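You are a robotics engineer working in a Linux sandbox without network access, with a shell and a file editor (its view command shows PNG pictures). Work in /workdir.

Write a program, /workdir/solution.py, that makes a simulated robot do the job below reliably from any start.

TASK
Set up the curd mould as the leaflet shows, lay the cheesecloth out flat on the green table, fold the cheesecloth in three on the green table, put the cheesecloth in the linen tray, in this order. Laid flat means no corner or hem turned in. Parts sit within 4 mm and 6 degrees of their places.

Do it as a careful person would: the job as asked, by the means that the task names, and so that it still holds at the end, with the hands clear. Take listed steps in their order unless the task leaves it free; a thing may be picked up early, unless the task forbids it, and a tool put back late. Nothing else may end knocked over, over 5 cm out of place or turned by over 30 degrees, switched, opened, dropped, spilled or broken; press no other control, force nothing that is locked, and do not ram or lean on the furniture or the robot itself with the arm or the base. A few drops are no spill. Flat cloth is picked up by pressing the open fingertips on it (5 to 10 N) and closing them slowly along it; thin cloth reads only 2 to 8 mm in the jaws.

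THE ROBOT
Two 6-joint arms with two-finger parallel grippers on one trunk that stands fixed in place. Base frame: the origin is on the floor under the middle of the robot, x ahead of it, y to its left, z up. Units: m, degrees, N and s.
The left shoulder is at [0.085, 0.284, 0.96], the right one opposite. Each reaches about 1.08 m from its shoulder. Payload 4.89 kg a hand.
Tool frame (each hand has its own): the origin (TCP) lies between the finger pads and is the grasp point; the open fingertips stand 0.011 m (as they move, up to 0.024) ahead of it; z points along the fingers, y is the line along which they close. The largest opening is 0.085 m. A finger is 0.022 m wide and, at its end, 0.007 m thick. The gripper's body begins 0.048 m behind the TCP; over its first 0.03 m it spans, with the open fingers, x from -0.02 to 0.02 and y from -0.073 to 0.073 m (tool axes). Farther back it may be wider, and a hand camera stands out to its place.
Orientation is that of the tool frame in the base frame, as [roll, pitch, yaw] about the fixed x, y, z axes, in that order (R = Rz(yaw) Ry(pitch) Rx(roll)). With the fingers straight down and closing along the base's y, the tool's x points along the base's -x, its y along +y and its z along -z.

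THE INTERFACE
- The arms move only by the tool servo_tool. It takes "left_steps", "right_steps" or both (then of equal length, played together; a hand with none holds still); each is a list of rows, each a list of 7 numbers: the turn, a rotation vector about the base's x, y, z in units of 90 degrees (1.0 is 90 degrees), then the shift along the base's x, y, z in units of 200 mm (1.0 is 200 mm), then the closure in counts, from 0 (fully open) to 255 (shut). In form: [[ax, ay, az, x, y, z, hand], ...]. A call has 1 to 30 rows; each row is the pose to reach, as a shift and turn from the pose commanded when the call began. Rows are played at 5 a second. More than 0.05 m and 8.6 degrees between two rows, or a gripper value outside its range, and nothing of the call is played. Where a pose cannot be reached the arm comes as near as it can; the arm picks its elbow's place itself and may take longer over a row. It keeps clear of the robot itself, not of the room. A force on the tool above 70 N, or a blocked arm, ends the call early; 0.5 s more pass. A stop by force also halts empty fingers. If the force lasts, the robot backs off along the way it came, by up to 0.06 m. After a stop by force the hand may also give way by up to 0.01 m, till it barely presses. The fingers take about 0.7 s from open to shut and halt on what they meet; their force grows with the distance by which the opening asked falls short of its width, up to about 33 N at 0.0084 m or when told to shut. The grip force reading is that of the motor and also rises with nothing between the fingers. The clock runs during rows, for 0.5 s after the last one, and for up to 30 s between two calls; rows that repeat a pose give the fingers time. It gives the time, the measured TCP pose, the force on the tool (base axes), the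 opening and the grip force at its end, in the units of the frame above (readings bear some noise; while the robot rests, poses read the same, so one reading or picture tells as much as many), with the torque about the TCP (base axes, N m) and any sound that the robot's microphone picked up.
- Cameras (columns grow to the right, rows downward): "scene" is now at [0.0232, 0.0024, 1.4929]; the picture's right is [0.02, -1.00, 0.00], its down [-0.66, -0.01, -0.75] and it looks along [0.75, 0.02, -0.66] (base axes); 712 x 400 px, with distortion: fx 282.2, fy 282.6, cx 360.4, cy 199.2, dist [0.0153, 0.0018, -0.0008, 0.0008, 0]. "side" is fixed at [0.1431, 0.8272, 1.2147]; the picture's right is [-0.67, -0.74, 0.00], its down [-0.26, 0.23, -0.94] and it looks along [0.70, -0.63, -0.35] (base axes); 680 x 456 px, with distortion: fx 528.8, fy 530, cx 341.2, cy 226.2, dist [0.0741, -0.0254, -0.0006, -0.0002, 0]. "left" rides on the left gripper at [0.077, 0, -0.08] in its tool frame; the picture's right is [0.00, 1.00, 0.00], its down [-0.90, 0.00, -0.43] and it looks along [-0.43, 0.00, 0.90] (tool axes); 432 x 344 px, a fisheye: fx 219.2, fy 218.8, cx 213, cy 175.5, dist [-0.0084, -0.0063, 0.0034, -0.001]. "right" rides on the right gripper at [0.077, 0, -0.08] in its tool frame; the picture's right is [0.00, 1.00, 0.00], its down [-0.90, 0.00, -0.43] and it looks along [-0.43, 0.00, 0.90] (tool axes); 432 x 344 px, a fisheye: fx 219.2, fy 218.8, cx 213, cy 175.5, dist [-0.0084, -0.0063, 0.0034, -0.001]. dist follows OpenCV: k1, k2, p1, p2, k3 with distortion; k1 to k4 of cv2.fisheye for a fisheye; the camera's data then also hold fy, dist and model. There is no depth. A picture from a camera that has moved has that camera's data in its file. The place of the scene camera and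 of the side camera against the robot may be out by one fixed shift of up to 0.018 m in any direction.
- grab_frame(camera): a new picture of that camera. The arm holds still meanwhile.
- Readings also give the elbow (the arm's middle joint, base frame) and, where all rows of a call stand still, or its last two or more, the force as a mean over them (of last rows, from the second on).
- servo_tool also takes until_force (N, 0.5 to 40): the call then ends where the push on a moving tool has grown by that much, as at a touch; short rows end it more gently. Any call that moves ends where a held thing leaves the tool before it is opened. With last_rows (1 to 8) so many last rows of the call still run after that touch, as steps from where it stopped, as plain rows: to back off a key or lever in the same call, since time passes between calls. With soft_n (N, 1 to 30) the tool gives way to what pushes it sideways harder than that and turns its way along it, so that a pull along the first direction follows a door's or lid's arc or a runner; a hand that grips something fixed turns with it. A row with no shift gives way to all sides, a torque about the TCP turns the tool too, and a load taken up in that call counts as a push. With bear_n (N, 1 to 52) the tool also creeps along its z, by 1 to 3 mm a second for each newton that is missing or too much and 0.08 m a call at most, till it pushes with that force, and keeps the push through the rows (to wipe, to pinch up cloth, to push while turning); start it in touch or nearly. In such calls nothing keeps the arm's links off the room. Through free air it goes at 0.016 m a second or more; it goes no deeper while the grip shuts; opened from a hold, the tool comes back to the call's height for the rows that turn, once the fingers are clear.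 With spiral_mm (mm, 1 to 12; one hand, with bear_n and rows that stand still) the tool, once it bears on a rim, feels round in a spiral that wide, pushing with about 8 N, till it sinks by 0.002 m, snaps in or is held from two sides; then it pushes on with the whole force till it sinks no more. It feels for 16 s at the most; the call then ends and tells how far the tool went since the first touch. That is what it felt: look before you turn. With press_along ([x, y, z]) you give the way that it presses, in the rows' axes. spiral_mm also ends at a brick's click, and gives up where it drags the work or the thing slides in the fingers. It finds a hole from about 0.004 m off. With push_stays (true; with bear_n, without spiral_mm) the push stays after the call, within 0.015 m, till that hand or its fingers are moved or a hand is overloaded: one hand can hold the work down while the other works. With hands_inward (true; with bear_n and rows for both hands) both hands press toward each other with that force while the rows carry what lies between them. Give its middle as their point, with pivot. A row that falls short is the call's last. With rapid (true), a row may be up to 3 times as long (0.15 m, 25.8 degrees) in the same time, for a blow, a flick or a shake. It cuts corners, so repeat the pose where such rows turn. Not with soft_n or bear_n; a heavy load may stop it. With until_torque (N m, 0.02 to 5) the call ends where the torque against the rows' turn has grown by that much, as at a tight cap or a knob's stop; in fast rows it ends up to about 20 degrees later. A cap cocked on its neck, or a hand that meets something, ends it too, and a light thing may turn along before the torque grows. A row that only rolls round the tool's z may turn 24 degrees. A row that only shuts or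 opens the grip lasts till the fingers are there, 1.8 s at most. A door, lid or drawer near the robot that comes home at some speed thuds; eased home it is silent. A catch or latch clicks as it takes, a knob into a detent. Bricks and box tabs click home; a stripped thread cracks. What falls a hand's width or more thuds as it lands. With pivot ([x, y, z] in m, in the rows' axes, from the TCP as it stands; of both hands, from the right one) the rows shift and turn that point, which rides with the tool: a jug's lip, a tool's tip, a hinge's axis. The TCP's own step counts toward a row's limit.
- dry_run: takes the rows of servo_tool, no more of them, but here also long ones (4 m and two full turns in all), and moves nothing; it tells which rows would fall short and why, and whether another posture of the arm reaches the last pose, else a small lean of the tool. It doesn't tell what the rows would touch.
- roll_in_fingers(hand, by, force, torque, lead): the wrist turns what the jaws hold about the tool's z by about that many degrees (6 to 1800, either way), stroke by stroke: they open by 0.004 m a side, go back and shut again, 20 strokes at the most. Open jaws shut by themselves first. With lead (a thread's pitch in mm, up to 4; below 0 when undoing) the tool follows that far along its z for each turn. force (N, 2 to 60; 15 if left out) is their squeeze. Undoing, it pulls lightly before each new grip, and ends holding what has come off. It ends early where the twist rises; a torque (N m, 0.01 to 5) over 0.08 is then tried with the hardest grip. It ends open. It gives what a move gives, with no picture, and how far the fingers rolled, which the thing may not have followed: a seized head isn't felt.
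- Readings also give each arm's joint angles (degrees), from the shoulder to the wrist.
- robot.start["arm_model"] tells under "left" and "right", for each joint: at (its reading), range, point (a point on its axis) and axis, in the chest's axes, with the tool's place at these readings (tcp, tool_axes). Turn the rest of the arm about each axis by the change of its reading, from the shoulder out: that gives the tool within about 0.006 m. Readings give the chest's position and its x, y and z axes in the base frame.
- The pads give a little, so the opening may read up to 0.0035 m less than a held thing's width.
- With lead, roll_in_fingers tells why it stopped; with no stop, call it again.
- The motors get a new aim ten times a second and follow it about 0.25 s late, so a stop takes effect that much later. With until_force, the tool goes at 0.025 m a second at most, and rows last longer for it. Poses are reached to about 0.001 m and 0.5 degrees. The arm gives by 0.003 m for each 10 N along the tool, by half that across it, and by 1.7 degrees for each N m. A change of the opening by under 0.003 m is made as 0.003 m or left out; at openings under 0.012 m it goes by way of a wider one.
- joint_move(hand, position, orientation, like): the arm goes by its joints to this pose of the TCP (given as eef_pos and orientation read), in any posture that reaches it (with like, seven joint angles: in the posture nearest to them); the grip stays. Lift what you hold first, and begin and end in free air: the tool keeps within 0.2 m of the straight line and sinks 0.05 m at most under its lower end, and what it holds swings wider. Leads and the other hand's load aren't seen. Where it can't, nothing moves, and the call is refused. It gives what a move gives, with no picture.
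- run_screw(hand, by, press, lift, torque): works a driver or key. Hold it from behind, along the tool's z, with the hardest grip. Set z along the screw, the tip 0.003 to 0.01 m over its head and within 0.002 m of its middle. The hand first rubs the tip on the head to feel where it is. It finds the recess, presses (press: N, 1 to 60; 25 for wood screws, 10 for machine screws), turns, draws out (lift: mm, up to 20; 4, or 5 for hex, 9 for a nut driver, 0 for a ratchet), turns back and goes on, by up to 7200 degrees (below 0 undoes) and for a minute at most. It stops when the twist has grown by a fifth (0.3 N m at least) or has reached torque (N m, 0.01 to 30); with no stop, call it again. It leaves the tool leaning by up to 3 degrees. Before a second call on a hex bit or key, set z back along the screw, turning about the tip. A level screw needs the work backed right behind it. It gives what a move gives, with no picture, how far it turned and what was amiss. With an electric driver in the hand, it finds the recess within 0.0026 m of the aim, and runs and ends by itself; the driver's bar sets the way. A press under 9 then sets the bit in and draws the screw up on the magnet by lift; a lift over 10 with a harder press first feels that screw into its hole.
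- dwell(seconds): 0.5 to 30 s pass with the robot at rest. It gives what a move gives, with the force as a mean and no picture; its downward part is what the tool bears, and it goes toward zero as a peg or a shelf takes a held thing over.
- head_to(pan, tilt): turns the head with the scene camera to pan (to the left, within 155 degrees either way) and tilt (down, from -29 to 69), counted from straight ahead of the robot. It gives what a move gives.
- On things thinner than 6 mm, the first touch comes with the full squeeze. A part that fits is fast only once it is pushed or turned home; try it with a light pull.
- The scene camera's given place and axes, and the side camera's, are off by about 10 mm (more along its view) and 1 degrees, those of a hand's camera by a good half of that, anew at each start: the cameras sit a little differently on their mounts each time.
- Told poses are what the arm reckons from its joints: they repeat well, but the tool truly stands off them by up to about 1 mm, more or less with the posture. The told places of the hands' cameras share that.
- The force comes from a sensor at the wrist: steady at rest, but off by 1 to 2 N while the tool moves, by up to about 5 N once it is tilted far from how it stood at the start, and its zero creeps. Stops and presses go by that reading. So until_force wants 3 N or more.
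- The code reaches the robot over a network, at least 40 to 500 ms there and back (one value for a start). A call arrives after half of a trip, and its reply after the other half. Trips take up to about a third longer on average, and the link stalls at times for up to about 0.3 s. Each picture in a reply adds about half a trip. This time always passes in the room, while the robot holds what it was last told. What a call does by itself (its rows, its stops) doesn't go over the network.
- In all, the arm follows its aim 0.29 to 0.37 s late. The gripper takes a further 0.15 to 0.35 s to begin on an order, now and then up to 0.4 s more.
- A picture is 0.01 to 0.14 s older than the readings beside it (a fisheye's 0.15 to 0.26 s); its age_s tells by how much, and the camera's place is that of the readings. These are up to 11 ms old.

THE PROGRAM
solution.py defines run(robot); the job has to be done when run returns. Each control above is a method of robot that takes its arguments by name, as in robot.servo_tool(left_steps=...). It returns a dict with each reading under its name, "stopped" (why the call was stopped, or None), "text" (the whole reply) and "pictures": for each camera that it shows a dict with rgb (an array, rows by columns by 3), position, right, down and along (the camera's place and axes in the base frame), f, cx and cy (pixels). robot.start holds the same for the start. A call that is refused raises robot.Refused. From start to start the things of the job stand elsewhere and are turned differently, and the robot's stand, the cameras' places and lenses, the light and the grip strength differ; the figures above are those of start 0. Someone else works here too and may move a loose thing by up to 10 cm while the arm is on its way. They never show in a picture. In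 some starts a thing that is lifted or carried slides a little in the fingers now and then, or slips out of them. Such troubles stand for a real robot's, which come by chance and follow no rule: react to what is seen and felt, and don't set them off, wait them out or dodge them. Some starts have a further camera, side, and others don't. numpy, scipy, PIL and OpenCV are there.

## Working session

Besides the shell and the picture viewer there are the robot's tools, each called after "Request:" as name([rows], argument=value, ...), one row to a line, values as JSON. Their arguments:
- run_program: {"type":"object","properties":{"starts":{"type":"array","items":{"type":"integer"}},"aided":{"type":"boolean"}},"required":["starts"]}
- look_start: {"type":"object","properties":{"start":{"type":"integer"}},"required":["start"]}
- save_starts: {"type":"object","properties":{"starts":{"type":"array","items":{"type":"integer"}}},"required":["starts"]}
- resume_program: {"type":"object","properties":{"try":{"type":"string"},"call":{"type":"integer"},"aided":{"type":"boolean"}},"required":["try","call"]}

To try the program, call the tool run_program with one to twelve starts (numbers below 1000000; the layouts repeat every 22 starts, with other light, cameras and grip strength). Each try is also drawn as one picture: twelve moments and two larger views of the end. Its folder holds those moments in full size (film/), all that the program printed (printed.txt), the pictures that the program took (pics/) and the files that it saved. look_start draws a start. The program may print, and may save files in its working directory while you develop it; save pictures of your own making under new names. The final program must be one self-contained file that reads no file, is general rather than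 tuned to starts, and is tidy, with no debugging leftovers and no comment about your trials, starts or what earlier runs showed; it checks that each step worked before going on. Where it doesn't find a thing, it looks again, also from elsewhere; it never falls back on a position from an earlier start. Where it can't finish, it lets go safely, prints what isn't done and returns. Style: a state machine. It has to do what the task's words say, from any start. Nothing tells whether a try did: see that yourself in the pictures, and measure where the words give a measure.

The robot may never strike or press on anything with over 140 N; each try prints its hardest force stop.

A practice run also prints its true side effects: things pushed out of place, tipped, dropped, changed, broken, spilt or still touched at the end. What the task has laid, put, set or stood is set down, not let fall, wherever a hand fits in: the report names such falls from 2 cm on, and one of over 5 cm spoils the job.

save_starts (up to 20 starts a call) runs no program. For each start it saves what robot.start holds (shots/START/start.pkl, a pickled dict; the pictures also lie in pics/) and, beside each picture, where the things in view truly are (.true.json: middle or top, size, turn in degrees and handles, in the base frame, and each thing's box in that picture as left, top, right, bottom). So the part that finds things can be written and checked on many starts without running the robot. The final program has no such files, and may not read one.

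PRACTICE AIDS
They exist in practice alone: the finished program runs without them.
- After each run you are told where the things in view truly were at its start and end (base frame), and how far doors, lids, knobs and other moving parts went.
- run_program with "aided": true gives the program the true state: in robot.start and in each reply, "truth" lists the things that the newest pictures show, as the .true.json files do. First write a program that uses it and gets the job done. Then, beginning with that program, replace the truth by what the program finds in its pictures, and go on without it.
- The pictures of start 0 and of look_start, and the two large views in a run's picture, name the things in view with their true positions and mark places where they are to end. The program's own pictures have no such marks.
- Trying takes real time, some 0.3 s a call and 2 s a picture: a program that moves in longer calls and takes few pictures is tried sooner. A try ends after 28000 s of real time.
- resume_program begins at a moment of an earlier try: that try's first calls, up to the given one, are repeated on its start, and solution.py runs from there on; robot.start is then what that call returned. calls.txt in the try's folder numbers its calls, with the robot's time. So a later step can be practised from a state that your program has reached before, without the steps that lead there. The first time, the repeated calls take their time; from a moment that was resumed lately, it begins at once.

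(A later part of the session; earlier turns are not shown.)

```bash
cd /workdir; for s in 88 89 91 95; do echo "=== $s"; grep -n -E "DROP|refit|found|==|SUM|force" runs/039_start$s/log.txt | cut -c1-230 | sed -n 1,48p; done
```

```text
=== 88
1:== survey
5:#5 t=12 r=17 n29 until_force R [0.6803, -0.0752, 0.7643] F[0.3, -0.3, 1.3] w0.0000 g19 stopped in row 17 (right hand): the force on the tool changed by as much as was asked; the commanded pose now lies on the row's line, as far 
22:   found 035_left.png follower err [-0.4  1.1  1. ] tilt 0.0/0 seen 1.00
23:== check_mould
25:   refit 038_left.png board err [0.4 0.7 0.5] tilt 0.0/0 seen 1.00
26:   refit 038_left.png mould err [-162.7 -202.3   18.5] tilt 0.0/0 seen 0.14
29:   found 043_left.png mould err [-0.   0.7  0.5] tilt 0.0/0 seen 1.00
30:== fit_part
32:   refit 045_left.png mould err [-0.   0.6  0.5] tilt 0.0/0 seen 0.79
34:#38 t=76 r=113 n9 until_force L [0.887, 0.4108, 0.8048] F[-0.6, -0.5, -0.3] w0.0340 g0 
40:DROP(m r73 z47 t23) 056_left.png {'name': 'white curd mould', 'centre': [0.8, 0.274, 0.787], 'size': [0.094, 0.094, 0.058], 'yaw': -91.0, 'tilt': 23, 'foot_top_z': [0.734, 0.839]}
41:== recover
42:== set_down
45:== check_mould
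47:   refit 062_left.png board err [0.2 0.4 0.5] tilt 0.0/0 seen 0.83
48:   refit 062_left.png mould err [-73.6 -25.7   3.5] tilt 0.0/30 seen 0.19
58:   found 084_left.png mould err [-0.4  0.1  1.3] tilt 29.6/30 seen 1.00
59:== fit_part
61:   refit 087_left.png mould err [-0.3  0.4  1.3] tilt 29.6/30 seen 1.00
63:#70 t=143 r=206 n9 until_force L [0.8178, 0.2424, 0.8209] F[0.6, 0.7, 0.0] w0.0336 g1 stopped in row 9 (left hand): the force on the tool changed by as much as was asked; the commanded pose now lies on the row's line, as far al
65:== check_mould
67:   refit 093_left.png board err [0.5 0.8 0.5] tilt 0.0/0 seen 0.83
68:   refit 093_left.png mould err [-76.6 -23.5   3.5] tilt 0.0/29 seen 0.14
79:   found 116_left.png mould err [-1.4  0.2  1.5] tilt 29.8/29 seen 1.00
80:== fit_part
82:   refit 119_left.png mould err [-1.1  0.3  1.5] tilt 29.8/29 seen 1.00
84:#97 t=196 r=272 n9 until_force L [0.818, 0.242, 0.8208] F[1.1, -0.2, -0.7] w0.0344 g0 stopped in row 9 (left hand): the force on the tool changed by as much as was asked; the commanded pose now lies on the row's line, as far al
86:== check_mould
88:   refit 125_left.png board err [0.3 0.4 0.5] tilt 0.0/0 seen 0.82
89:   refit 125_left.png mould err [-70.6 -26.5   3.5] tilt 0.0/29 seen 0.06
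100:   found 147_left.png mould err [-1.4  0.4  1.2] tilt 29.7/29 seen 1.00
101:== fit_part
103:   refit 150_left.png mould err [-1.   0.4  1.2] tilt 29.7/29 seen 1.00
105:#124 t=247 r=342 n8 until_force L [0.8177, 0.2429, 0.8206] F[0.1, 1.4, -0.2] w0.0344 g0 stopped in row 8 (left hand): the force on the tool changed by as much as was asked; the commanded pose now lies on the row's line, as far
107:== check_mould
109:   refit 155_left.png board err [0.2 0.7 0.5] tilt 0.0/0 seen 0.82
110:   refit 155_left.png mould err [-71.  -26.7   3.5] tilt 0.0/29 seen 0.03
121:   found 178_left.png mould err [-1.3  0.3  1. ] tilt 29.2/29 seen 1.00
122:== fit_part
124:   refit 180_left.png mould err [-1.   0.5  1. ] tilt 29.2/29 seen 1.00
126:#151 t=299 r=414 n9 until_force L [0.8176, 0.2421, 0.821] F[0.3, -0.2, 0.2] w0.0344 g0 stopped in row 9 (left hand): the force on the tool changed by as much as was asked; the commanded pose now lies on the row's line, as far 
128:== check_mould
130:   refit 186_left.png board err [0.3 0.4 0.5] tilt 0.0/0 seen 0.83
131:   refit 186_left.png mould err [-70.7 -26.6   3.5] tilt 0.0/29 seen 0.08
141:   found 206_left.png mould err [-0.9  0.3  0.8] tilt 29.1/29 seen 1.00
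142:== fit_part
144:   refit 208_left.png mould err [-0.9  0.8  0.8] tilt 29.1/29 seen 1.00
146:#176 t=348 r=488 n8 until_force L [0.8179, 0.2423, 0.8207] F[0.9, 0.3, -0.3] w0.0344 g1 stopped in row 8 (left hand): the force on the tool changed by as much as was asked; the commanded pose now lies on the row's line, as far
=== 89
1:== survey
5:#5 t=11 r=17 n29 until_force R [0.7004, -0.2245, 0.764] F[0.0, 0.0, 1.2] w0.0000 g33 stopped in row 17 (right hand): the force on the tool changed by as much as was asked; the commanded pose now lies on the row's line, as far al
22:   found 035_left.png follower err [ 0.5 -0.2  0.8] tilt 0.0/0 seen 1.00
23:== check_mould
25:   refit 038_left.png board err [ 0.5 -0.2  0.3] tilt 0.0/0 seen 1.00
26:   refit 038_left.png mould err [ -80.2 -275.2   18.3] tilt 0.0/0 seen 0.25
29:   found 043_left.png mould err [ 0.2 -0.7  0.3] tilt 0.0/0 seen 1.00
30:== fit_part
32:   refit 045_left.png mould err [-1.3 -1.4  0.3] tilt 0.0/0 seen 0.90
34:#38 t=64 r=103 n9 until_force L [0.8506, 0.3698, 0.8048] F[-0.2, 0.2, 0.3] w0.0340 g0 
40:DROP(m r79 z48 t20) 055_left.png {'name': 'white curd mould', 'centre': [0.793, 0.213, 0.788], 'size': [0.094, 0.094, 0.058], 'yaw': -65.0, 'tilt': 20, 'foot_top_z': [0.74, 0.835]}
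41:== recover
42:== set_down
45:== check_mould
47:   refit 061_left.png board err [ 1.  -0.5  0.3] tilt 0.0/0 seen 0.81
48:   refit 061_left.png mould err [-19.3 -87.    3.3] tilt 0.0/31 seen 0.19
61:   found 091_left.png mould err [ 0.8 -1.1  0.8] tilt 30.2/31 seen 1.00
62:== fit_part
64:   refit 093_left.png mould err [-1.1 -1.   0.8] tilt 30.2/31 seen 0.59
66:#76 t=129 r=205 n9 until_force L [0.7887, 0.1913, 0.8319] F[-1.6, 0.2, 0.8] w0.0340 g0 stopped in row 9 (left hand): the force on the tool changed by as much as was asked; the commanded pose now lies on the row's line, as far a
68:== check_mould
70:   refit 099_left.png board err [0.3 0.2 0.3] tilt 0.0/0 seen 0.81
71:   refit 099_left.png mould err [ -8.  -87.    3.3] tilt 0.0/30 seen 0.19
84:   found 127_left.png mould err [ 0.8 -1.1  1.4] tilt 29.9/30 seen 1.00
85:== fit_part
87:   refit 130_left.png mould err [-1.  -1.5  1.4] tilt 29.9/30 seen 0.41
89:#107 t=176 r=270 n8 until_force L [0.7875, 0.1908, 0.8315] F[-0.8, 0.3, 1.4] w0.0340 g0 stopped in row 8 (left hand): the force on the tool changed by as much as was asked; the commanded pose now lies on the row's line, as far 
91:== check_mould
93:   refit 135_left.png board err [0.5 0.3 0.3] tilt 0.0/0 seen 0.81
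94:   refit 135_left.png mould err [-15.9 -91.7   3.3] tilt 0.0/30 seen 0.17
107:   found 163_left.png mould err [ 1.1 -0.9 -0. ] tilt 29.8/30 seen 1.00
108:== fit_part
110:   refit 165_left.png mould err [-0.5 -1.3 -0. ] tilt 29.8/30 seen 0.93
112:#138 t=225 r=341 n9 until_force L [0.7881, 0.1909, 0.8316] F[-1.0, 1.1, 1.4] w0.0343 g0 stopped in row 9 (left hand): the force on the tool changed by as much as was asked; the commanded pose now lies on the row's line, as far
114:== check_mould
116:   refit 171_left.png board err [0.4 0.1 0.3] tilt 0.0/0 seen 0.81
117:   refit 171_left.png mould err [-19.3 -88.3   3.3] tilt 0.0/30 seen 0.17
130:   found 197_left.png mould err [ 0.7 -0.7  1.7] tilt 29.7/30 seen 1.00
131:== fit_part
133:   refit 199_left.png mould err [-0.9 -1.4  1.7] tilt 29.7/30 seen 0.26
134:== check_mould
136:   refit 202_left.png board err [ 0.7 -0.   0.3] tilt 0.0/0 seen 0.81
137:   refit 202_left.png mould err [-15.9 -92.8   3.3] tilt 0.0/30 seen 0.19
150:   found 228_left.png mould err [ 0.8 -0.9  0.9] tilt 29.5/30 seen 1.00
151:== fit_part
153:   refit 230_left.png mould err [-0.6 -1.4  0.9] tilt 29.5/30 seen 0.59
155:#197 t=316 r=482 n8 until_force L [0.7875, 0.1908, 0.8312] F[-1.3, 1.0, 1.3] w0.0340 g0 stopped in row 8 (left hand): the force on the tool changed by as much as was asked; the commanded pose now lies on the row's line, as far
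157:== check_mould
=== 91
1:== survey
5:#5 t=11 r=18 n29 until_force R [0.7, -0.17, 0.7638] F[0.4, 0.3, 1.0] w0.0000 g30 stopped in row 17 (right hand): the force on the tool changed by as much as was asked; the commanded pose now lies on the row's line, as far along 
22:   found 035_left.png follower err [1.7 0.3 0.5] tilt 0.0/0 seen 1.00
23:== check_mould
25:   refit 038_left.png board err [1.2 0.5 0. ] tilt 0.0/0 seen 1.00
26:   refit 038_left.png mould err [ -22.  -315.5   18. ] tilt 0.0/0 seen 0.00
29:   found 043_left.png mould err [ 1.7  0.3 -0. ] tilt 0.0/0 seen 1.00
30:== fit_part
32:   refit 045_left.png mould err [ 1.5 -0.   0. ] tilt 0.0/0 seen 1.00
34:#38 t=73 r=110 n9 until_force L [0.8395, 0.4568, 0.8046] F[-0.4, -0.9, -0.5] w0.0344 g0 
40:DROP(m r92 z42 t24) 056_left.png {'name': 'white curd mould', 'centre': [0.858, 0.263, 0.782], 'size': [0.094, 0.094, 0.058], 'yaw': 117.0, 'tilt': 24, 'foot_top_z': [0.729, 0.835]}
41:== recover
42:== set_down
45:== check_mould
47:   refit 062_left.png board err [ 1.7  0.1 -0. ] tilt 0.0/0 seen 0.85
48:   refit 062_left.png mould err [-34.3 -69.    5. ] tilt 0.0/24 seen 0.22
58:   found 084_left.png mould err [ 1.3 -0.3  0.9] tilt 24.0/24 seen 1.00
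59:== fit_part
61:   refit 087_left.png mould err [ 0.9 -0.5  0.9] tilt 24.0/24 seen 0.96
63:#70 t=140 r=205 n9 until_force L [0.8615, 0.2315, 0.8246] F[0.5, 0.8, 1.9] w0.0344 g0 stopped in row 9 (left hand): the force on the tool changed by as much as was asked; the commanded pose now lies on the row's line, as far al
65:== check_mould
67:   refit 093_left.png board err [ 1.8 -0.  -0. ] tilt 0.0/0 seen 0.85
68:   refit 093_left.png mould err [-36.  -69.3   5. ] tilt 0.0/24 seen 0.25
78:   found 114_left.png mould err [ 1.1 -0.2  1.2] tilt 24.1/24 seen 1.00
79:== fit_part
81:   refit 117_left.png mould err [ 0.9 -0.1  1.2] tilt 24.1/24 seen 0.96
83:#95 t=187 r=263 n9 until_force L [0.8605, 0.2314, 0.8247] F[0.9, 1.5, 2.0] w0.0344 g0 stopped in row 9 (left hand): the force on the tool changed by as much as was asked; the commanded pose now lies on the row's line, as far al
85:== check_mould
87:   refit 123_left.png board err [ 1.6 -0.2 -0. ] tilt 0.0/0 seen 0.85
88:   refit 123_left.png mould err [-32.8 -68.1   5. ] tilt 0.0/24 seen 0.06
98:   found 143_left.png mould err [ 0.5 -1.1  1.9] tilt 24.1/24 seen 1.00
99:== fit_part
101:   refit 146_left.png mould err [ 0.1 -1.2  1.9] tilt 24.1/24 seen 0.96
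103:#120 t=235 r=326 n8 until_force L [0.8615, 0.2324, 0.8243] F[0.8, 1.7, 2.1] w0.0344 g0 stopped in row 8 (left hand): the force on the tool changed by as much as was asked; the commanded pose now lies on the row's line, as far 
105:== check_mould
107:   refit 151_left.png board err [ 1.8 -0.3 -0. ] tilt 0.0/0 seen 0.85
108:   refit 151_left.png mould err [-46.9 -89.7   5. ] tilt 0.0/24 seen 0.19
118:   found 172_left.png mould err [ 0.7 -0.8  1.1] tilt 23.8/24 seen 1.00
119:== fit_part
121:   refit 174_left.png mould err [ 0.5 -1.1  1.1] tilt 23.8/24 seen 0.92
123:#145 t=281 r=391 n8 until_force L [0.8622, 0.2313, 0.8246] F[2.0, 0.9, 1.3] w0.0344 g0 stopped in row 8 (left hand): the force on the tool changed by as much as was asked; the commanded pose now lies on the row's line, as far 
125:== check_mould
127:   refit 180_left.png board err [ 1.6 -0.1 -0. ] tilt 0.0/0 seen 0.85
128:   refit 180_left.png mould err [-36.2 -70.5   5. ] tilt 0.0/24 seen 0.31
138:   found 200_left.png mould err [ 0.9 -0.8  1.2] tilt 23.8/24 seen 1.00
139:== fit_part
141:   refit 202_left.png mould err [ 0.8 -1.1  1.2] tilt 23.8/24 seen 0.92
143:#170 t=330 r=461 n8 until_force L [0.8623, 0.2318, 0.8242] F[-0.1, 0.9, 1.8] w0.0341 g0 stopped in row 8 (left hand): the force on the tool changed by as much as was asked; the commanded pose now lies on the row's line, as far
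=== 95
1:== survey
5:#5 t=11 r=17 n29 until_force R [0.6803, -0.1502, 0.7643] F[0.5, 0.1, 0.5] w0.0000 g23 stopped in row 17 (right hand): the force on the tool changed by as much as was asked; the commanded pose now lies on the row's line, as far a
22:   found 035_left.png follower err [ 1.6 -1.   1.1] tilt 0.0/0 seen 1.00
23:== check_mould
25:   refit 038_left.png board err [ 1.2 -1.1  0.6] tilt 0.0/0 seen 1.00
26:   refit 038_left.png mould err [ -91.2 -228.9   18.6] tilt 0.0/0 seen 0.14
29:   found 043_left.png mould err [ 1.7 -0.8  0.6] tilt 0.0/0 seen 1.00
30:== fit_part
32:   refit 045_left.png mould err [ 1.1 -1.1  0.6] tilt 0.0/0 seen 0.87
34:#38 t=78 r=115 n9 until_force L [0.8958, 0.3823, 0.8053] F[0.1, -1.0, 0.6] w0.0340 g0 
40:DROP(m r92 z45 t13) 056_left.png {'name': 'white curd mould', 'centre': [0.829, 0.288, 0.785], 'size': [0.094, 0.094, 0.058], 'yaw': -75.0, 'tilt': 13, 'foot_top_z': [0.746, 0.824]}
41:== recover
42:== set_down
45:== check_mould
47:   refit 062_left.png board err [ 1.3 -1.7  0.6] tilt 0.0/0 seen 0.83
48:   refit 062_left.png mould err [-27.6 -97.8   5.6] tilt 0.0/24 seen 0.08
60:   found 089_left.png mould err [ 2.  -1.5  1. ] tilt 24.2/24 seen 1.00
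61:== fit_part
63:   refit 092_left.png mould err [ 1.6 -1.4  1. ] tilt 24.2/24 seen 0.88
65:#74 t=152 r=223 n8 until_force L [0.8267, 0.261, 0.8274] F[-0.8, 0.7, 2.3] w0.0340 g0 stopped in row 8 (left hand): the force on the tool changed by as much as was asked; the commanded pose now lies on the row's line, as far al
67:== check_mould
69:   refit 098_left.png board err [ 1.2 -1.6  0.6] tilt 0.0/0 seen 0.83
70:   refit 098_left.png mould err [-27.6 -98.7   5.6] tilt 0.0/24 seen 0.06
82:   found 124_left.png mould err [ 2.  -1.6  1.4] tilt 24.1/24 seen 1.00
83:== fit_part
85:   refit 126_left.png mould err [ 1.3 -1.5  1.4] tilt 24.1/24 seen 0.89
87:#103 t=208 r=293 n8 until_force L [0.8261, 0.2615, 0.8271] F[-1.1, 0.3, 2.5] w0.0348 g0 stopped in row 8 (left hand): the force on the tool changed by as much as was asked; the commanded pose now lies on the row's line, as far 
89:== check_mould
91:   refit 132_left.png board err [ 1.6 -1.5  0.6] tilt 0.0/0 seen 0.83
92:   refit 132_left.png mould err [-27.6 -99.9   5.6] tilt 0.0/24 seen 0.17
104:   found 157_left.png mould err [ 1.9 -1.5  1.1] tilt 23.7/24 seen 1.00
105:== fit_part
107:   refit 160_left.png mould err [ 1.9 -1.5  1. ] tilt 23.7/24 seen 0.89
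109:#132 t=265 r=371 n8 until_force L [0.8263, 0.2613, 0.8272] F[-0.7, 0.5, 1.3] w0.0348 g0 stopped in row 8 (left hand): the force on the tool changed by as much as was asked; the commanded pose now lies on the row's line, as far
111:== check_mould
113:   refit 165_left.png board err [ 1.7 -1.7  0.6] tilt 0.0/0 seen 0.83
114:   refit 165_left.png mould err [-25.9 -99.7   5.6] tilt 0.0/24 seen 0.22
126:   found 190_left.png mould err [ 2.1 -1.4  1. ] tilt 23.6/24 seen 1.00
127:== fit_part
129:   refit 192_left.png mould err [ 1.5 -1.3  1. ] tilt 23.6/24 seen 0.88
131:#161 t=320 r=450 n8 until_force L [0.8267, 0.261, 0.8273] F[-0.9, 0.5, 0.9] w0.0336 g0 stopped in row 8 (left hand): the force on the tool changed by as much as was asked; the commanded pose now lies on the row's line, as far 
133:== check_mould
135:   refit 198_left.png board err [ 1.4 -1.7  0.6] tilt 0.0/0 seen 0.83
136:   refit 198_left.png mould err [-27.  -97.8   5.6] tilt 0.0/24 seen 0.08
148:   found 222_left.png mould err [ 1.9 -1.4  1.7] tilt 23.9/24 seen 1.00
149:== fit_part
151:   refit 224_left.png mould err [ 1.2 -1.4  1.7] tilt 23.9/24 seen 0.88
153:#190 t=377 r=527 n9 until_force L [0.8253, 0.2616, 0.827] F[-1.1, -0.1, 2.2] w0.0336 g0 stopped in row 9 (left hand): the force on the tool changed by as much as was asked; the commanded pose now lies on the row's line, as far
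```

```bash
cd /workdir; for s in 80 90 100 98 103 107; do echo "=== $s"; cat runs/039_start$s/printed.txt | cut -c1-400 | tail -3; grep -n -E "DROP|refit|found|force on" runs/039_start$s/log.txt | cut -c1-170 | awk '/DROP/{c=0} {c++; if(c<12) print}' | sed -n 7,60p; done
```

```text
=== 80
Not done: the cheesecloth folded in three
Not done: the cheesecloth in the tray
m+ DROP(m r13 z53 t10) ! propped m+ DROP(m r64 z47 t20) ! propped m+ in f- f+ DROP(f r59 z96 t10) ! propped f- propped f- propped f- propped f- propped f- propped f- propped f- propped f- propped f- propped f- propped f- propped f- propped f- propped f- propped f- propped f- propped f- propped f- propped f- | done 0 real 1655
40:DROP(m r13 z53 t10) 055_left.png {'name': 'white curd mould', 'centre': [0.728, 0.254, 0.793], 'size': [0.094, 0.094, 0.058], 'yaw': 168.0, 'tilt': 10, 'foot_top_z': [
47:   refit 061_left.png board err [1.1 0.8 0. ] tilt 0.0/0 seen 0.74
48:   refit 061_left.png mould err [ 0.6 -2.1 -6. ] tilt 0.0/10 seen 0.31
58:   found 083_left.png mould err [0.5 1.  2.4] tilt 10.9/10 seen 1.00
61:   refit 086_left.png mould err [-1.1 -0.5  2.4] tilt 10.9/10 seen 0.97
69:DROP(m r64 z47 t20) 095_left.png {'name': 'white curd mould', 'centre': [0.796, 0.26, 0.787], 'size': [0.094, 0.094, 0.058], 'yaw': 142.0, 'tilt': 20, 'foot_top_z': [0
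76:   refit 101_left.png board err [ 0.7 -0.   0. ] tilt 0.0/0 seen 0.83
77:   refit 101_left.png mould err [-77.6 -16.9   3. ] tilt 0.0/29 seen 0.19
88:   found 124_left.png mould err [0.1 0.8 1.2] tilt 28.7/29 seen 1.00
91:   refit 127_left.png mould err [0.5 0.8 1.2] tilt 28.7/29 seen 1.00
97:   refit 134_left.png mould err [0.9 0.7 0.6] tilt 2.0/3 seen 1.00
98:   refit 134_left.png board err [0.7 1.1 0. ] tilt 0.0/0 seen 0.68
100:   refit 136_left.png mould err [0.6 0.3 0.1] tilt 0.8/1 seen 1.00
101:   refit 136_left.png board err [0.3 1.2 0. ] tilt 0.0/0 seen 0.68
103:#112 t=205 r=309 n7 until_force L [0.7238, 0.1998, 0.8202] F[-0.8, -0.8, -1.3] w0.0061 g34 stopped in row 7 (left hand): the force on the tool changed by as much as w
107:   refit 142_left.png board err [0.1 1.1 0. ] tilt 0.0/0 seen 0.75
131:DROP(f r59 z96 t10) 164_left.png {'name': 'wooden follower', 'centre': [0.728, 0.306, 0.836], 'size': [0.077, 0.077, 0.045], 'yaw': 108.0, 'tilt': 10, 'foot_top_z': [
138:   refit 169_left.png board err [0.1 1.5 0. ] tilt 0.0/0 seen 0.76
139:   refit 169_left.png mould err [0.8 1.  0. ] tilt 0.0/0 seen 1.00
149:   found 189_left.png follower err [17.  10.5 20. ] tilt 43.2/130 seen 0.84
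152:   refit 191_left.png follower err [17.7 12.2 20. ] tilt 43.2/130 seen 0.97
159:   refit 198_left.png board err [0.3 1.  0. ] tilt 0.0/0 seen 0.78
160:   refit 198_left.png mould err [1.  0.5 0. ] tilt 0.0/0 seen 1.00
170:   found 218_left.png follower err [19.7 -3.5 21.4] tilt 43.4/130 seen 0.84
173:   refit 220_left.png follower err [20.8 -3.5 21.4] tilt 43.4/130 seen 0.97
180:   refit 227_left.png board err [0.2 0.8 0. ] tilt 0.0/0 seen 0.75
181:   refit 227_left.png mould err [0.9 0.3 0. ] tilt 0.0/0 seen 1.00
539:SUM m+ DROP(m r13 z53 t10) ! propped m+ DROP(m r64 z47 t20) ! propped m+ in f- f+ DROP(f r59 z96 t10) ! propped f- propped f- propped f- propped f- propped f- propped
=== 90
Not done: the cheesecloth folded in three
Not done: the cheesecloth in the tray
m+ DROP(m r72 z49 t16) ! ! ! ! ! ! ! ! ! ! ! ! ! ! ! ! ! ! ! ! | done 0 real 1225
40:DROP(m r72 z49 t16) 056_left.png {'name': 'white curd mould', 'centre': [0.849, 0.275, 0.789], 'size': [0.094, 0.094, 0.058], 'yaw': -93.0, 'tilt': 16, 'foot_top_z': [
47:   refit 062_left.png board err [1.5 0.  0.2] tilt 0.0/0 seen 0.83
48:   refit 062_left.png mould err [-15.2 -75.2   3.2] tilt 0.0/29 seen 0.17
64:   refit 090_left.png board err [1.3 0.2 0.2] tilt 0.0/0 seen 0.83
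65:   refit 090_left.png mould err [-25.  -73.2   3.2] tilt 0.0/29 seen 0.17
80:   refit 113_left.png board err [ 1.5 -0.4  0.2] tilt 0.0/0 seen 0.83
81:   refit 113_left.png mould err [-24.  -71.7   3.2] tilt 0.0/29 seen 0.25
98:   refit 142_left.png board err [1.5 0.2 0.2] tilt 0.0/0 seen 0.83
99:   refit 142_left.png mould err [-24.5 -73.    3.2] tilt 0.0/29 seen 0.22
114:   refit 164_left.png board err [1.1 0.4 0.2] tilt 0.0/0 seen 0.83
115:   refit 164_left.png mould err [-19.  -69.4   3.2] tilt 0.0/29 seen 0.03
368:SUM m+ DROP(m r72 z49 t16) ! ! ! ! ! ! ! ! ! ! ! ! ! ! ! ! ! ! ! !
=== 100
Not done: the cheesecloth folded in three
Not done: the cheesecloth in the tray
m+ DROP(m r64 z51 t17) ! propped m- propped m- propped m+ DROP(m r15 z54 t11) ! m- m- m- m- m- m- m- m- m- m- m- m- m- m- m- m- m- m- m- m- | done 0 real 481
40:DROP(m r64 z51 t17) 055_left.png {'name': 'white curd mould', 'centre': [0.801, 0.179, 0.791], 'size': [0.094, 0.094, 0.058], 'yaw': -77.0, 'tilt': 17, 'foot_top_z': [
47:   refit 061_left.png board err [-1.3  0.4 -0.4] tilt 0.0/0 seen 0.82
48:   refit 061_left.png mould err [83.9  9.2  2.6] tilt 0.0/31 seen 0.17
59:   found 085_left.png mould err [0.4 0.1 1.7] tilt 30.7/31 seen 1.00
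62:   refit 088_left.png mould err [-1.8 -1.2  1.7] tilt 30.7/31 seen 0.26
65:   refit 090_left.png board err [-1.2 -0.7 -0.4] tilt 0.0/0 seen 0.82
66:   refit 090_left.png mould err [82.4 10.4  2.6] tilt 0.0/31 seen 0.14
78:   found 116_left.png mould err [ 0.5 -0.1  1.7] tilt 31.0/31 seen 1.00
81:   refit 118_left.png mould err [-1.8 -1.3  1.7] tilt 31.0/31 seen 0.32
84:   refit 120_left.png board err [-0.9 -0.3 -0.4] tilt 0.0/0 seen 0.82
85:   refit 120_left.png mould err [75.7 -2.6  2.6] tilt 0.0/31 seen 0.31
108:DROP(m r15 z54 t11) 157_left.png {'name': 'white curd mould', 'centre': [0.855, 0.194, 0.794], 'size': [0.094, 0.094, 0.058], 'yaw': -80.0, 'tilt': 11, 'foot_top_z': 
115:   refit 161_left.png board err [-0.9 -0.3 -0.4] tilt 0.0/0 seen 0.85
116:   refit 161_left.png mould err [ 3.8 -0.5 -7.4] tilt 0.0/11 seen 0.83
119:   refit 164_left.png mould err [ 3.8  0.8 -7.4] tilt 0.0/11 seen 0.20
122:   refit 166_left.png board err [-1.1 -0.2 -0.4] tilt 0.0/0 seen 0.86
123:   refit 166_left.png mould err [ 3.6 -0.5 -7.4] tilt 0.0/11 seen 0.78
126:   refit 168_left.png mould err [ 4.2  1.6 -7.4] tilt 0.0/11 seen 0.20
129:   refit 170_left.png board err [-1.3 -0.1 -0.4] tilt 0.0/0 seen 0.86
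130:   refit 170_left.png mould err [ 3.6 -0.5 -7.4] tilt 0.0/11 seen 0.83
133:   refit 172_left.png mould err [ 2.6  1.  -7.4] tilt 0.0/11 seen 0.17
136:   refit 174_left.png board err [-1.2 -0.9 -0.4] tilt 0.0/0 seen 0.86
257:SUM m+ DROP(m r64 z51 t17) ! propped m- propped m- propped m+ DROP(m r15 z54 t11) ! m- m- m- m- m- m- m- m- m- m- m- m- m- m- m- m- m- m- m- m-
=== 98
Not done: the cheesecloth folded in three
Not done: the cheesecloth in the tray
m+ DROP(m r86 z45 t19) ! propped m- propped m- propped m- propped m- propped m- propped m- propped m- propped m- propped m- propped m- propped m- propped m- propped m- propped m- propped m- propped m- propped m- propped m- propped m- propped m- propped m- propped m- propped m- | done 0 real 2165
40:DROP(m r86 z45 t19) 057_left.png {'name': 'white curd mould', 'centre': [0.731, 0.262, 0.785], 'size': [0.094, 0.094, 0.058], 'yaw': 100.0, 'tilt': 19, 'foot_top_z': [
47:   refit 063_left.png board err [-1.   1.1  1.2] tilt 0.0/0 seen 0.79
48:   refit 063_left.png mould err [ 24.9 -75.8   5.2] tilt 0.0/26 seen 0.11
61:   found 093_left.png mould err [-0.5  0.6  2.2] tilt 26.6/26 seen 1.00
64:   refit 095_left.png mould err [-1.3  1.   2.2] tilt 26.6/26 seen 1.00
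66:#76 t=165 r=252 n8 until_force L [0.7321, 0.2368, 0.828] F[-0.3, 0.1, 1.3] w0.0339 g0 stopped in row 8 (left hand): the force on the tool changed by as much as was ask
70:   refit 101_left.png board err [-1.   0.7  1.2] tilt 0.0/0 seen 0.79
71:   refit 101_left.png mould err [ 24.1 -90.8   5.2] tilt 0.0/26 seen 0.19
84:   found 129_left.png mould err [-0.6  0.8  2.5] tilt 26.6/26 seen 1.00
87:   refit 131_left.png mould err [-1.5  1.1  2.5] tilt 26.6/26 seen 1.00
89:#107 t=228 r=334 n9 until_force L [0.732, 0.2365, 0.828] F[-0.2, 0.2, 1.3] w0.0339 g0 stopped in row 9 (left hand): the force on the tool changed by as much as was ask
578:SUM m+ DROP(m r86 z45 t19) ! propped m- propped m- propped m- propped m- propped m- propped m- propped m- propped m- propped m- propped m- propped m- propped m- propp
=== 103
Not done: the cheesecloth folded in three
Not done: the cheesecloth in the tray
m+ DROP(m r31 z55 t0) ! propped m+ DROP(m r87 z47 t15) ! propped m- propped m- propped m- propped m- propped m- propped m- propped m- propped m- propped m- propped m- propped m- propped m- propped m- propped m- propped m- propped m- propped m- propped m- propped m- propped m- propped m- propped m- | done 0 real 1936
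40:DROP(m r31 z55 t0) 057_left.png {'name': 'white curd mould', 'centre': [0.819, 0.206, 0.795], 'size': [0.094, 0.094, 0.058], 'yaw': 172.0, 'tilt': 0, 'foot_top_z': [0.
47:   refit 063_left.png board err [ 0.6 -1.9  0.1] tilt 0.0/0 seen 0.65
48:   refit 063_left.png mould err [-11.7 -34.2  -7.9] tilt 0.0/0 seen 0.17
58:   found 085_left.png mould err [ 0.3 -1.9  0.2] tilt 0.5/0 seen 1.00
61:   refit 088_left.png mould err [ 0.  -2.6  0.2] tilt 0.5/0 seen 1.00
69:DROP(m r87 z47 t15) 097_left.png {'name': 'white curd mould', 'centre': [0.876, 0.235, 0.787], 'size': [0.094, 0.094, 0.058], 'yaw': 159.0, 'tilt': 15, 'foot_top_z': [
76:   refit 102_left.png board err [ 0.3 -0.7  0.1] tilt 0.0/0 seen 0.83
77:   refit 102_left.png mould err [-78.6 -73.5   3.1] tilt 0.0/29 seen 0.19
87:   found 123_left.png mould err [-0.3 -2.5  0.3] tilt 28.7/29 seen 0.92
90:   refit 126_left.png mould err [-0.1 -2.3  0.3] tilt 28.7/29 seen 0.96
92:#102 t=213 r=315 n8 until_force L [0.8803, 0.2118, 0.829] F[0.4, 0.0, 1.5] w0.0339 g0 stopped in row 8 (left hand): the force on the tool changed by as much as was ask
96:   refit 131_left.png board err [ 0.3 -0.8  0.1] tilt 0.0/0 seen 0.83
97:   refit 131_left.png mould err [-74.6 -72.2   3.1] tilt 0.0/29 seen 0.19
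109:   found 156_left.png mould err [-0.4 -2.6  1.6] tilt 28.9/29 seen 0.83
112:   refit 159_left.png mould err [-0.6 -2.4  1.6] tilt 28.9/29 seen 0.96
114:#131 t=270 r=393 n9 until_force L [0.88, 0.2121, 0.8297] F[0.4, 0.2, 0.7] w0.0339 g0 stopped in row 9 (left hand): the force on the tool changed by as much as was ask
554:SUM m+ DROP(m r31 z55 t0) ! propped m+ DROP(m r87 z47 t15) ! propped m- propped m- propped m- propped m- propped m- propped m- propped m- propped m- propped m- proppe
=== 107
Not done: the cheesecloth folded in three
Not done: the cheesecloth in the tray
m+ DROP(m r54 z54 t12) ! propped m- propped m- propped m- propped m- propped m- propped m- propped m- propped m- propped m- propped m- propped m- propped m- propped m- propped m- propped m- propped m- propped m- propped m- propped m- propped m- propped m- propped m- propped m- | done 0 real 1990
40:DROP(m r54 z54 t12) 056_left.png {'name': 'white curd mould', 'centre': [0.819, 0.218, 0.794], 'size': [0.094, 0.094, 0.058], 'yaw': 77.0, 'tilt': 12, 'foot_top_z': [0
47:   refit 062_left.png board err [-0.5  1.2  0.4] tilt 0.0/0 seen 0.85
48:   refit 062_left.png mould err [  5.5 -88.7   5.4] tilt 0.0/23 seen 0.25
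61:   found 092_left.png mould err [-0.3  0.5  0.9] tilt 23.3/23 seen 1.00
64:   refit 094_left.png mould err [-1.3  0.1  0.9] tilt 23.3/23 seen 0.75
66:#76 t=152 r=221 n9 until_force L [0.8107, 0.2181, 0.826] F[0.9, -0.9, 2.3] w0.0337 g0 stopped in row 9 (left hand): the force on the tool changed by as much as was ask
70:   refit 100_left.png board err [-0.9  1.1  0.4] tilt 0.0/0 seen 0.85
71:   refit 100_left.png mould err [ 18.5 -86.9   5.4] tilt 0.0/23 seen 0.17
84:   found 128_left.png mould err [-0.2  0.5  1. ] tilt 23.4/23 seen 1.00
87:   refit 131_left.png mould err [-1.7 -0.2  1. ] tilt 23.4/23 seen 0.48
89:#107 t=211 r=298 n9 until_force L [0.8108, 0.2179, 0.8264] F[-0.2, -0.9, 2.5] w0.0341 g0 stopped in row 9 (left hand): the force on the tool changed by as much as was 
575:SUM m+ DROP(m r54 z54 t12) ! propped m- propped m- propped m- propped m- propped m- propped m- propped m- propped m- propped m- propped m- propped m- propped m- propp
```

```bash
cd /workdir; sed -n 40,66p runs/039_start90/log.txt | cut -c1-200; ls runs/039_start90/pics | grep png | sed -n 14,34p; head -c 600 runs/039_start90/printed.txt
```

```text
DROP(m r72 z49 t16) 056_left.png {'name': 'white curd mould', 'centre': [0.849, 0.275, 0.789], 'size': [0.094, 0.094, 0.058], 'yaw': -93.0, 'tilt': 16, 'foot_top_z': [0.747, 0.832]}
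== recover
== set_down
#45 t=85 r=134 n8  L [0.8442, 0.2314, 0.9021] F[-1.0, -0.4, 0.0] w0.0452 g0 
#46 t=88 r=139 n12  L [0.5602, 0.4002, 1.0438] F[-0.6, 0.4, -0.1] w0.0848 g0 R [0.5599, -0.4001, 1.0441] F[0.7, -0.5, 0.1] w0.0852 g0 
== check_mould
#47 t=92 r=143 n11  L [0.8776, 0.2042, 0.9237] F[-0.9, 0.3, 0.1] w0.0848 g0 
   refit 062_left.png board err [1.5 0.  0.2] tilt 0.0/0 seen 0.83
   refit 062_left.png mould err [-15.2 -75.2   3.2] tilt 0.0/29 seen 0.17
#49 t=95 r=147 n9  L [0.8504, 0.4808, 0.8943] F[-0.4, -0.3, 0.2] w0.0848 g0 
#51 t=97 r=152 n8  L [0.8, 0.2988, 1.0742] F[-0.7, 0.8, 0.8] w0.0848 g0 
#53 t=100 r=157 n6  L [0.72, 0.4208, 1.073] F[-1.0, -0.4, 1.0] w0.0848 g0 
#55 t=103 r=164 n10  L [0.7597, 0.1002, 1.0738] F[0.2, -0.2, 0.9] w0.0848 g0 
#57 t=107 r=170 n10  L [0.8604, 0.4002, 1.0747] F[-0.5, -0.5, 0.1] w0.0848 g0 
#59 t=110 r=175 n7  L [0.8671, 0.2033, 1.0038] F[-0.1, -0.4, 0.7] w0.0848 g0 
#61 t=114 r=180 n14  L [0.9819, 0.1685, 0.9134] F[-0.4, -0.5, 0.7] w0.0848 g0 
#63 t=118 r=184 n14  L [1.0079, 0.1979, 0.9117] F[-1.2, -0.6, 0.8] w0.0848 g0 
#65 t=122 r=188 n14  L [0.9828, 0.2269, 0.9136] F[-1.0, 0.2, 1.3] w0.0848 g0 
== recover
== set_down
#67 t=126 r=193 n8  L [0.9816, 0.2272, 0.9733] F[0.0, -0.6, 0.2] w0.0848 g0 
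#68 t=129 r=197 n15  L [0.5592, 0.3995, 1.0432] F[-0.1, -0.2, 0.5] w0.0848 g0 R [0.5599, -0.3998, 1.0441] F[0.3, 0.4, 0.1] w0.0852 g0 
== check_mould
#69 t=132 r=199 n11  L [0.8781, 0.2037, 0.9246] F[-0.3, 0.6, 0.3] w0.0848 g0 
   refit 090_left.png board err [1.3 0.2 0.2] tilt 0.0/0 seen 0.83
   refit 090_left.png mould err [-25.  -73.2   3.2] tilt 0.0/29 seen 0.17
#71 t=135 r=203 n7  L [0.8005, 0.301, 1.0742] F[-0.4, 0.8, -0.3] w0.0848 g0 
033_left.png
035_left.png
038_left.png
040_left.png
043_left.png
045_left.png
056_left.png
062_left.png
064_left.png
067_left.png
069_left.png
072_left.png
074_left.png
077_left.png
079_left.png
082_left.png
084_left.png
090_left.png
092_left.png
094_left.png
097_left.png
Trouble in fit_part: test
Trouble in check_mould: the mould
Trouble in check_mould: the mould
Trouble in check_mould: the mould
Trouble in check_mould: the mould
Trouble in check_mould: the mould
Trouble in check_mould: the mould
Trouble in check_mould: the mould
Trouble in check_mould: the mould
Trouble in check_mould: the mould
Trouble in check_mould: the mould
Trouble in check_mould: the mould
Trouble in check_mould: the mould
Trouble in check_mould: the mould
Trouble in check_mould: the mould
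Trouble in check_mould: the mould
Trouble in check_mould: the mould
Trouble in check_mould: the mo
```

```bash
cd /workdir; python -c "
import cv2,numpy as np
a=[cv2.imread('runs/039_start90/pics/%s_left.png'%k) for k in ('062','077','079')]
cv2.imwrite('v/a.png',np.hstack(a))"
```

```text
(no output)
```

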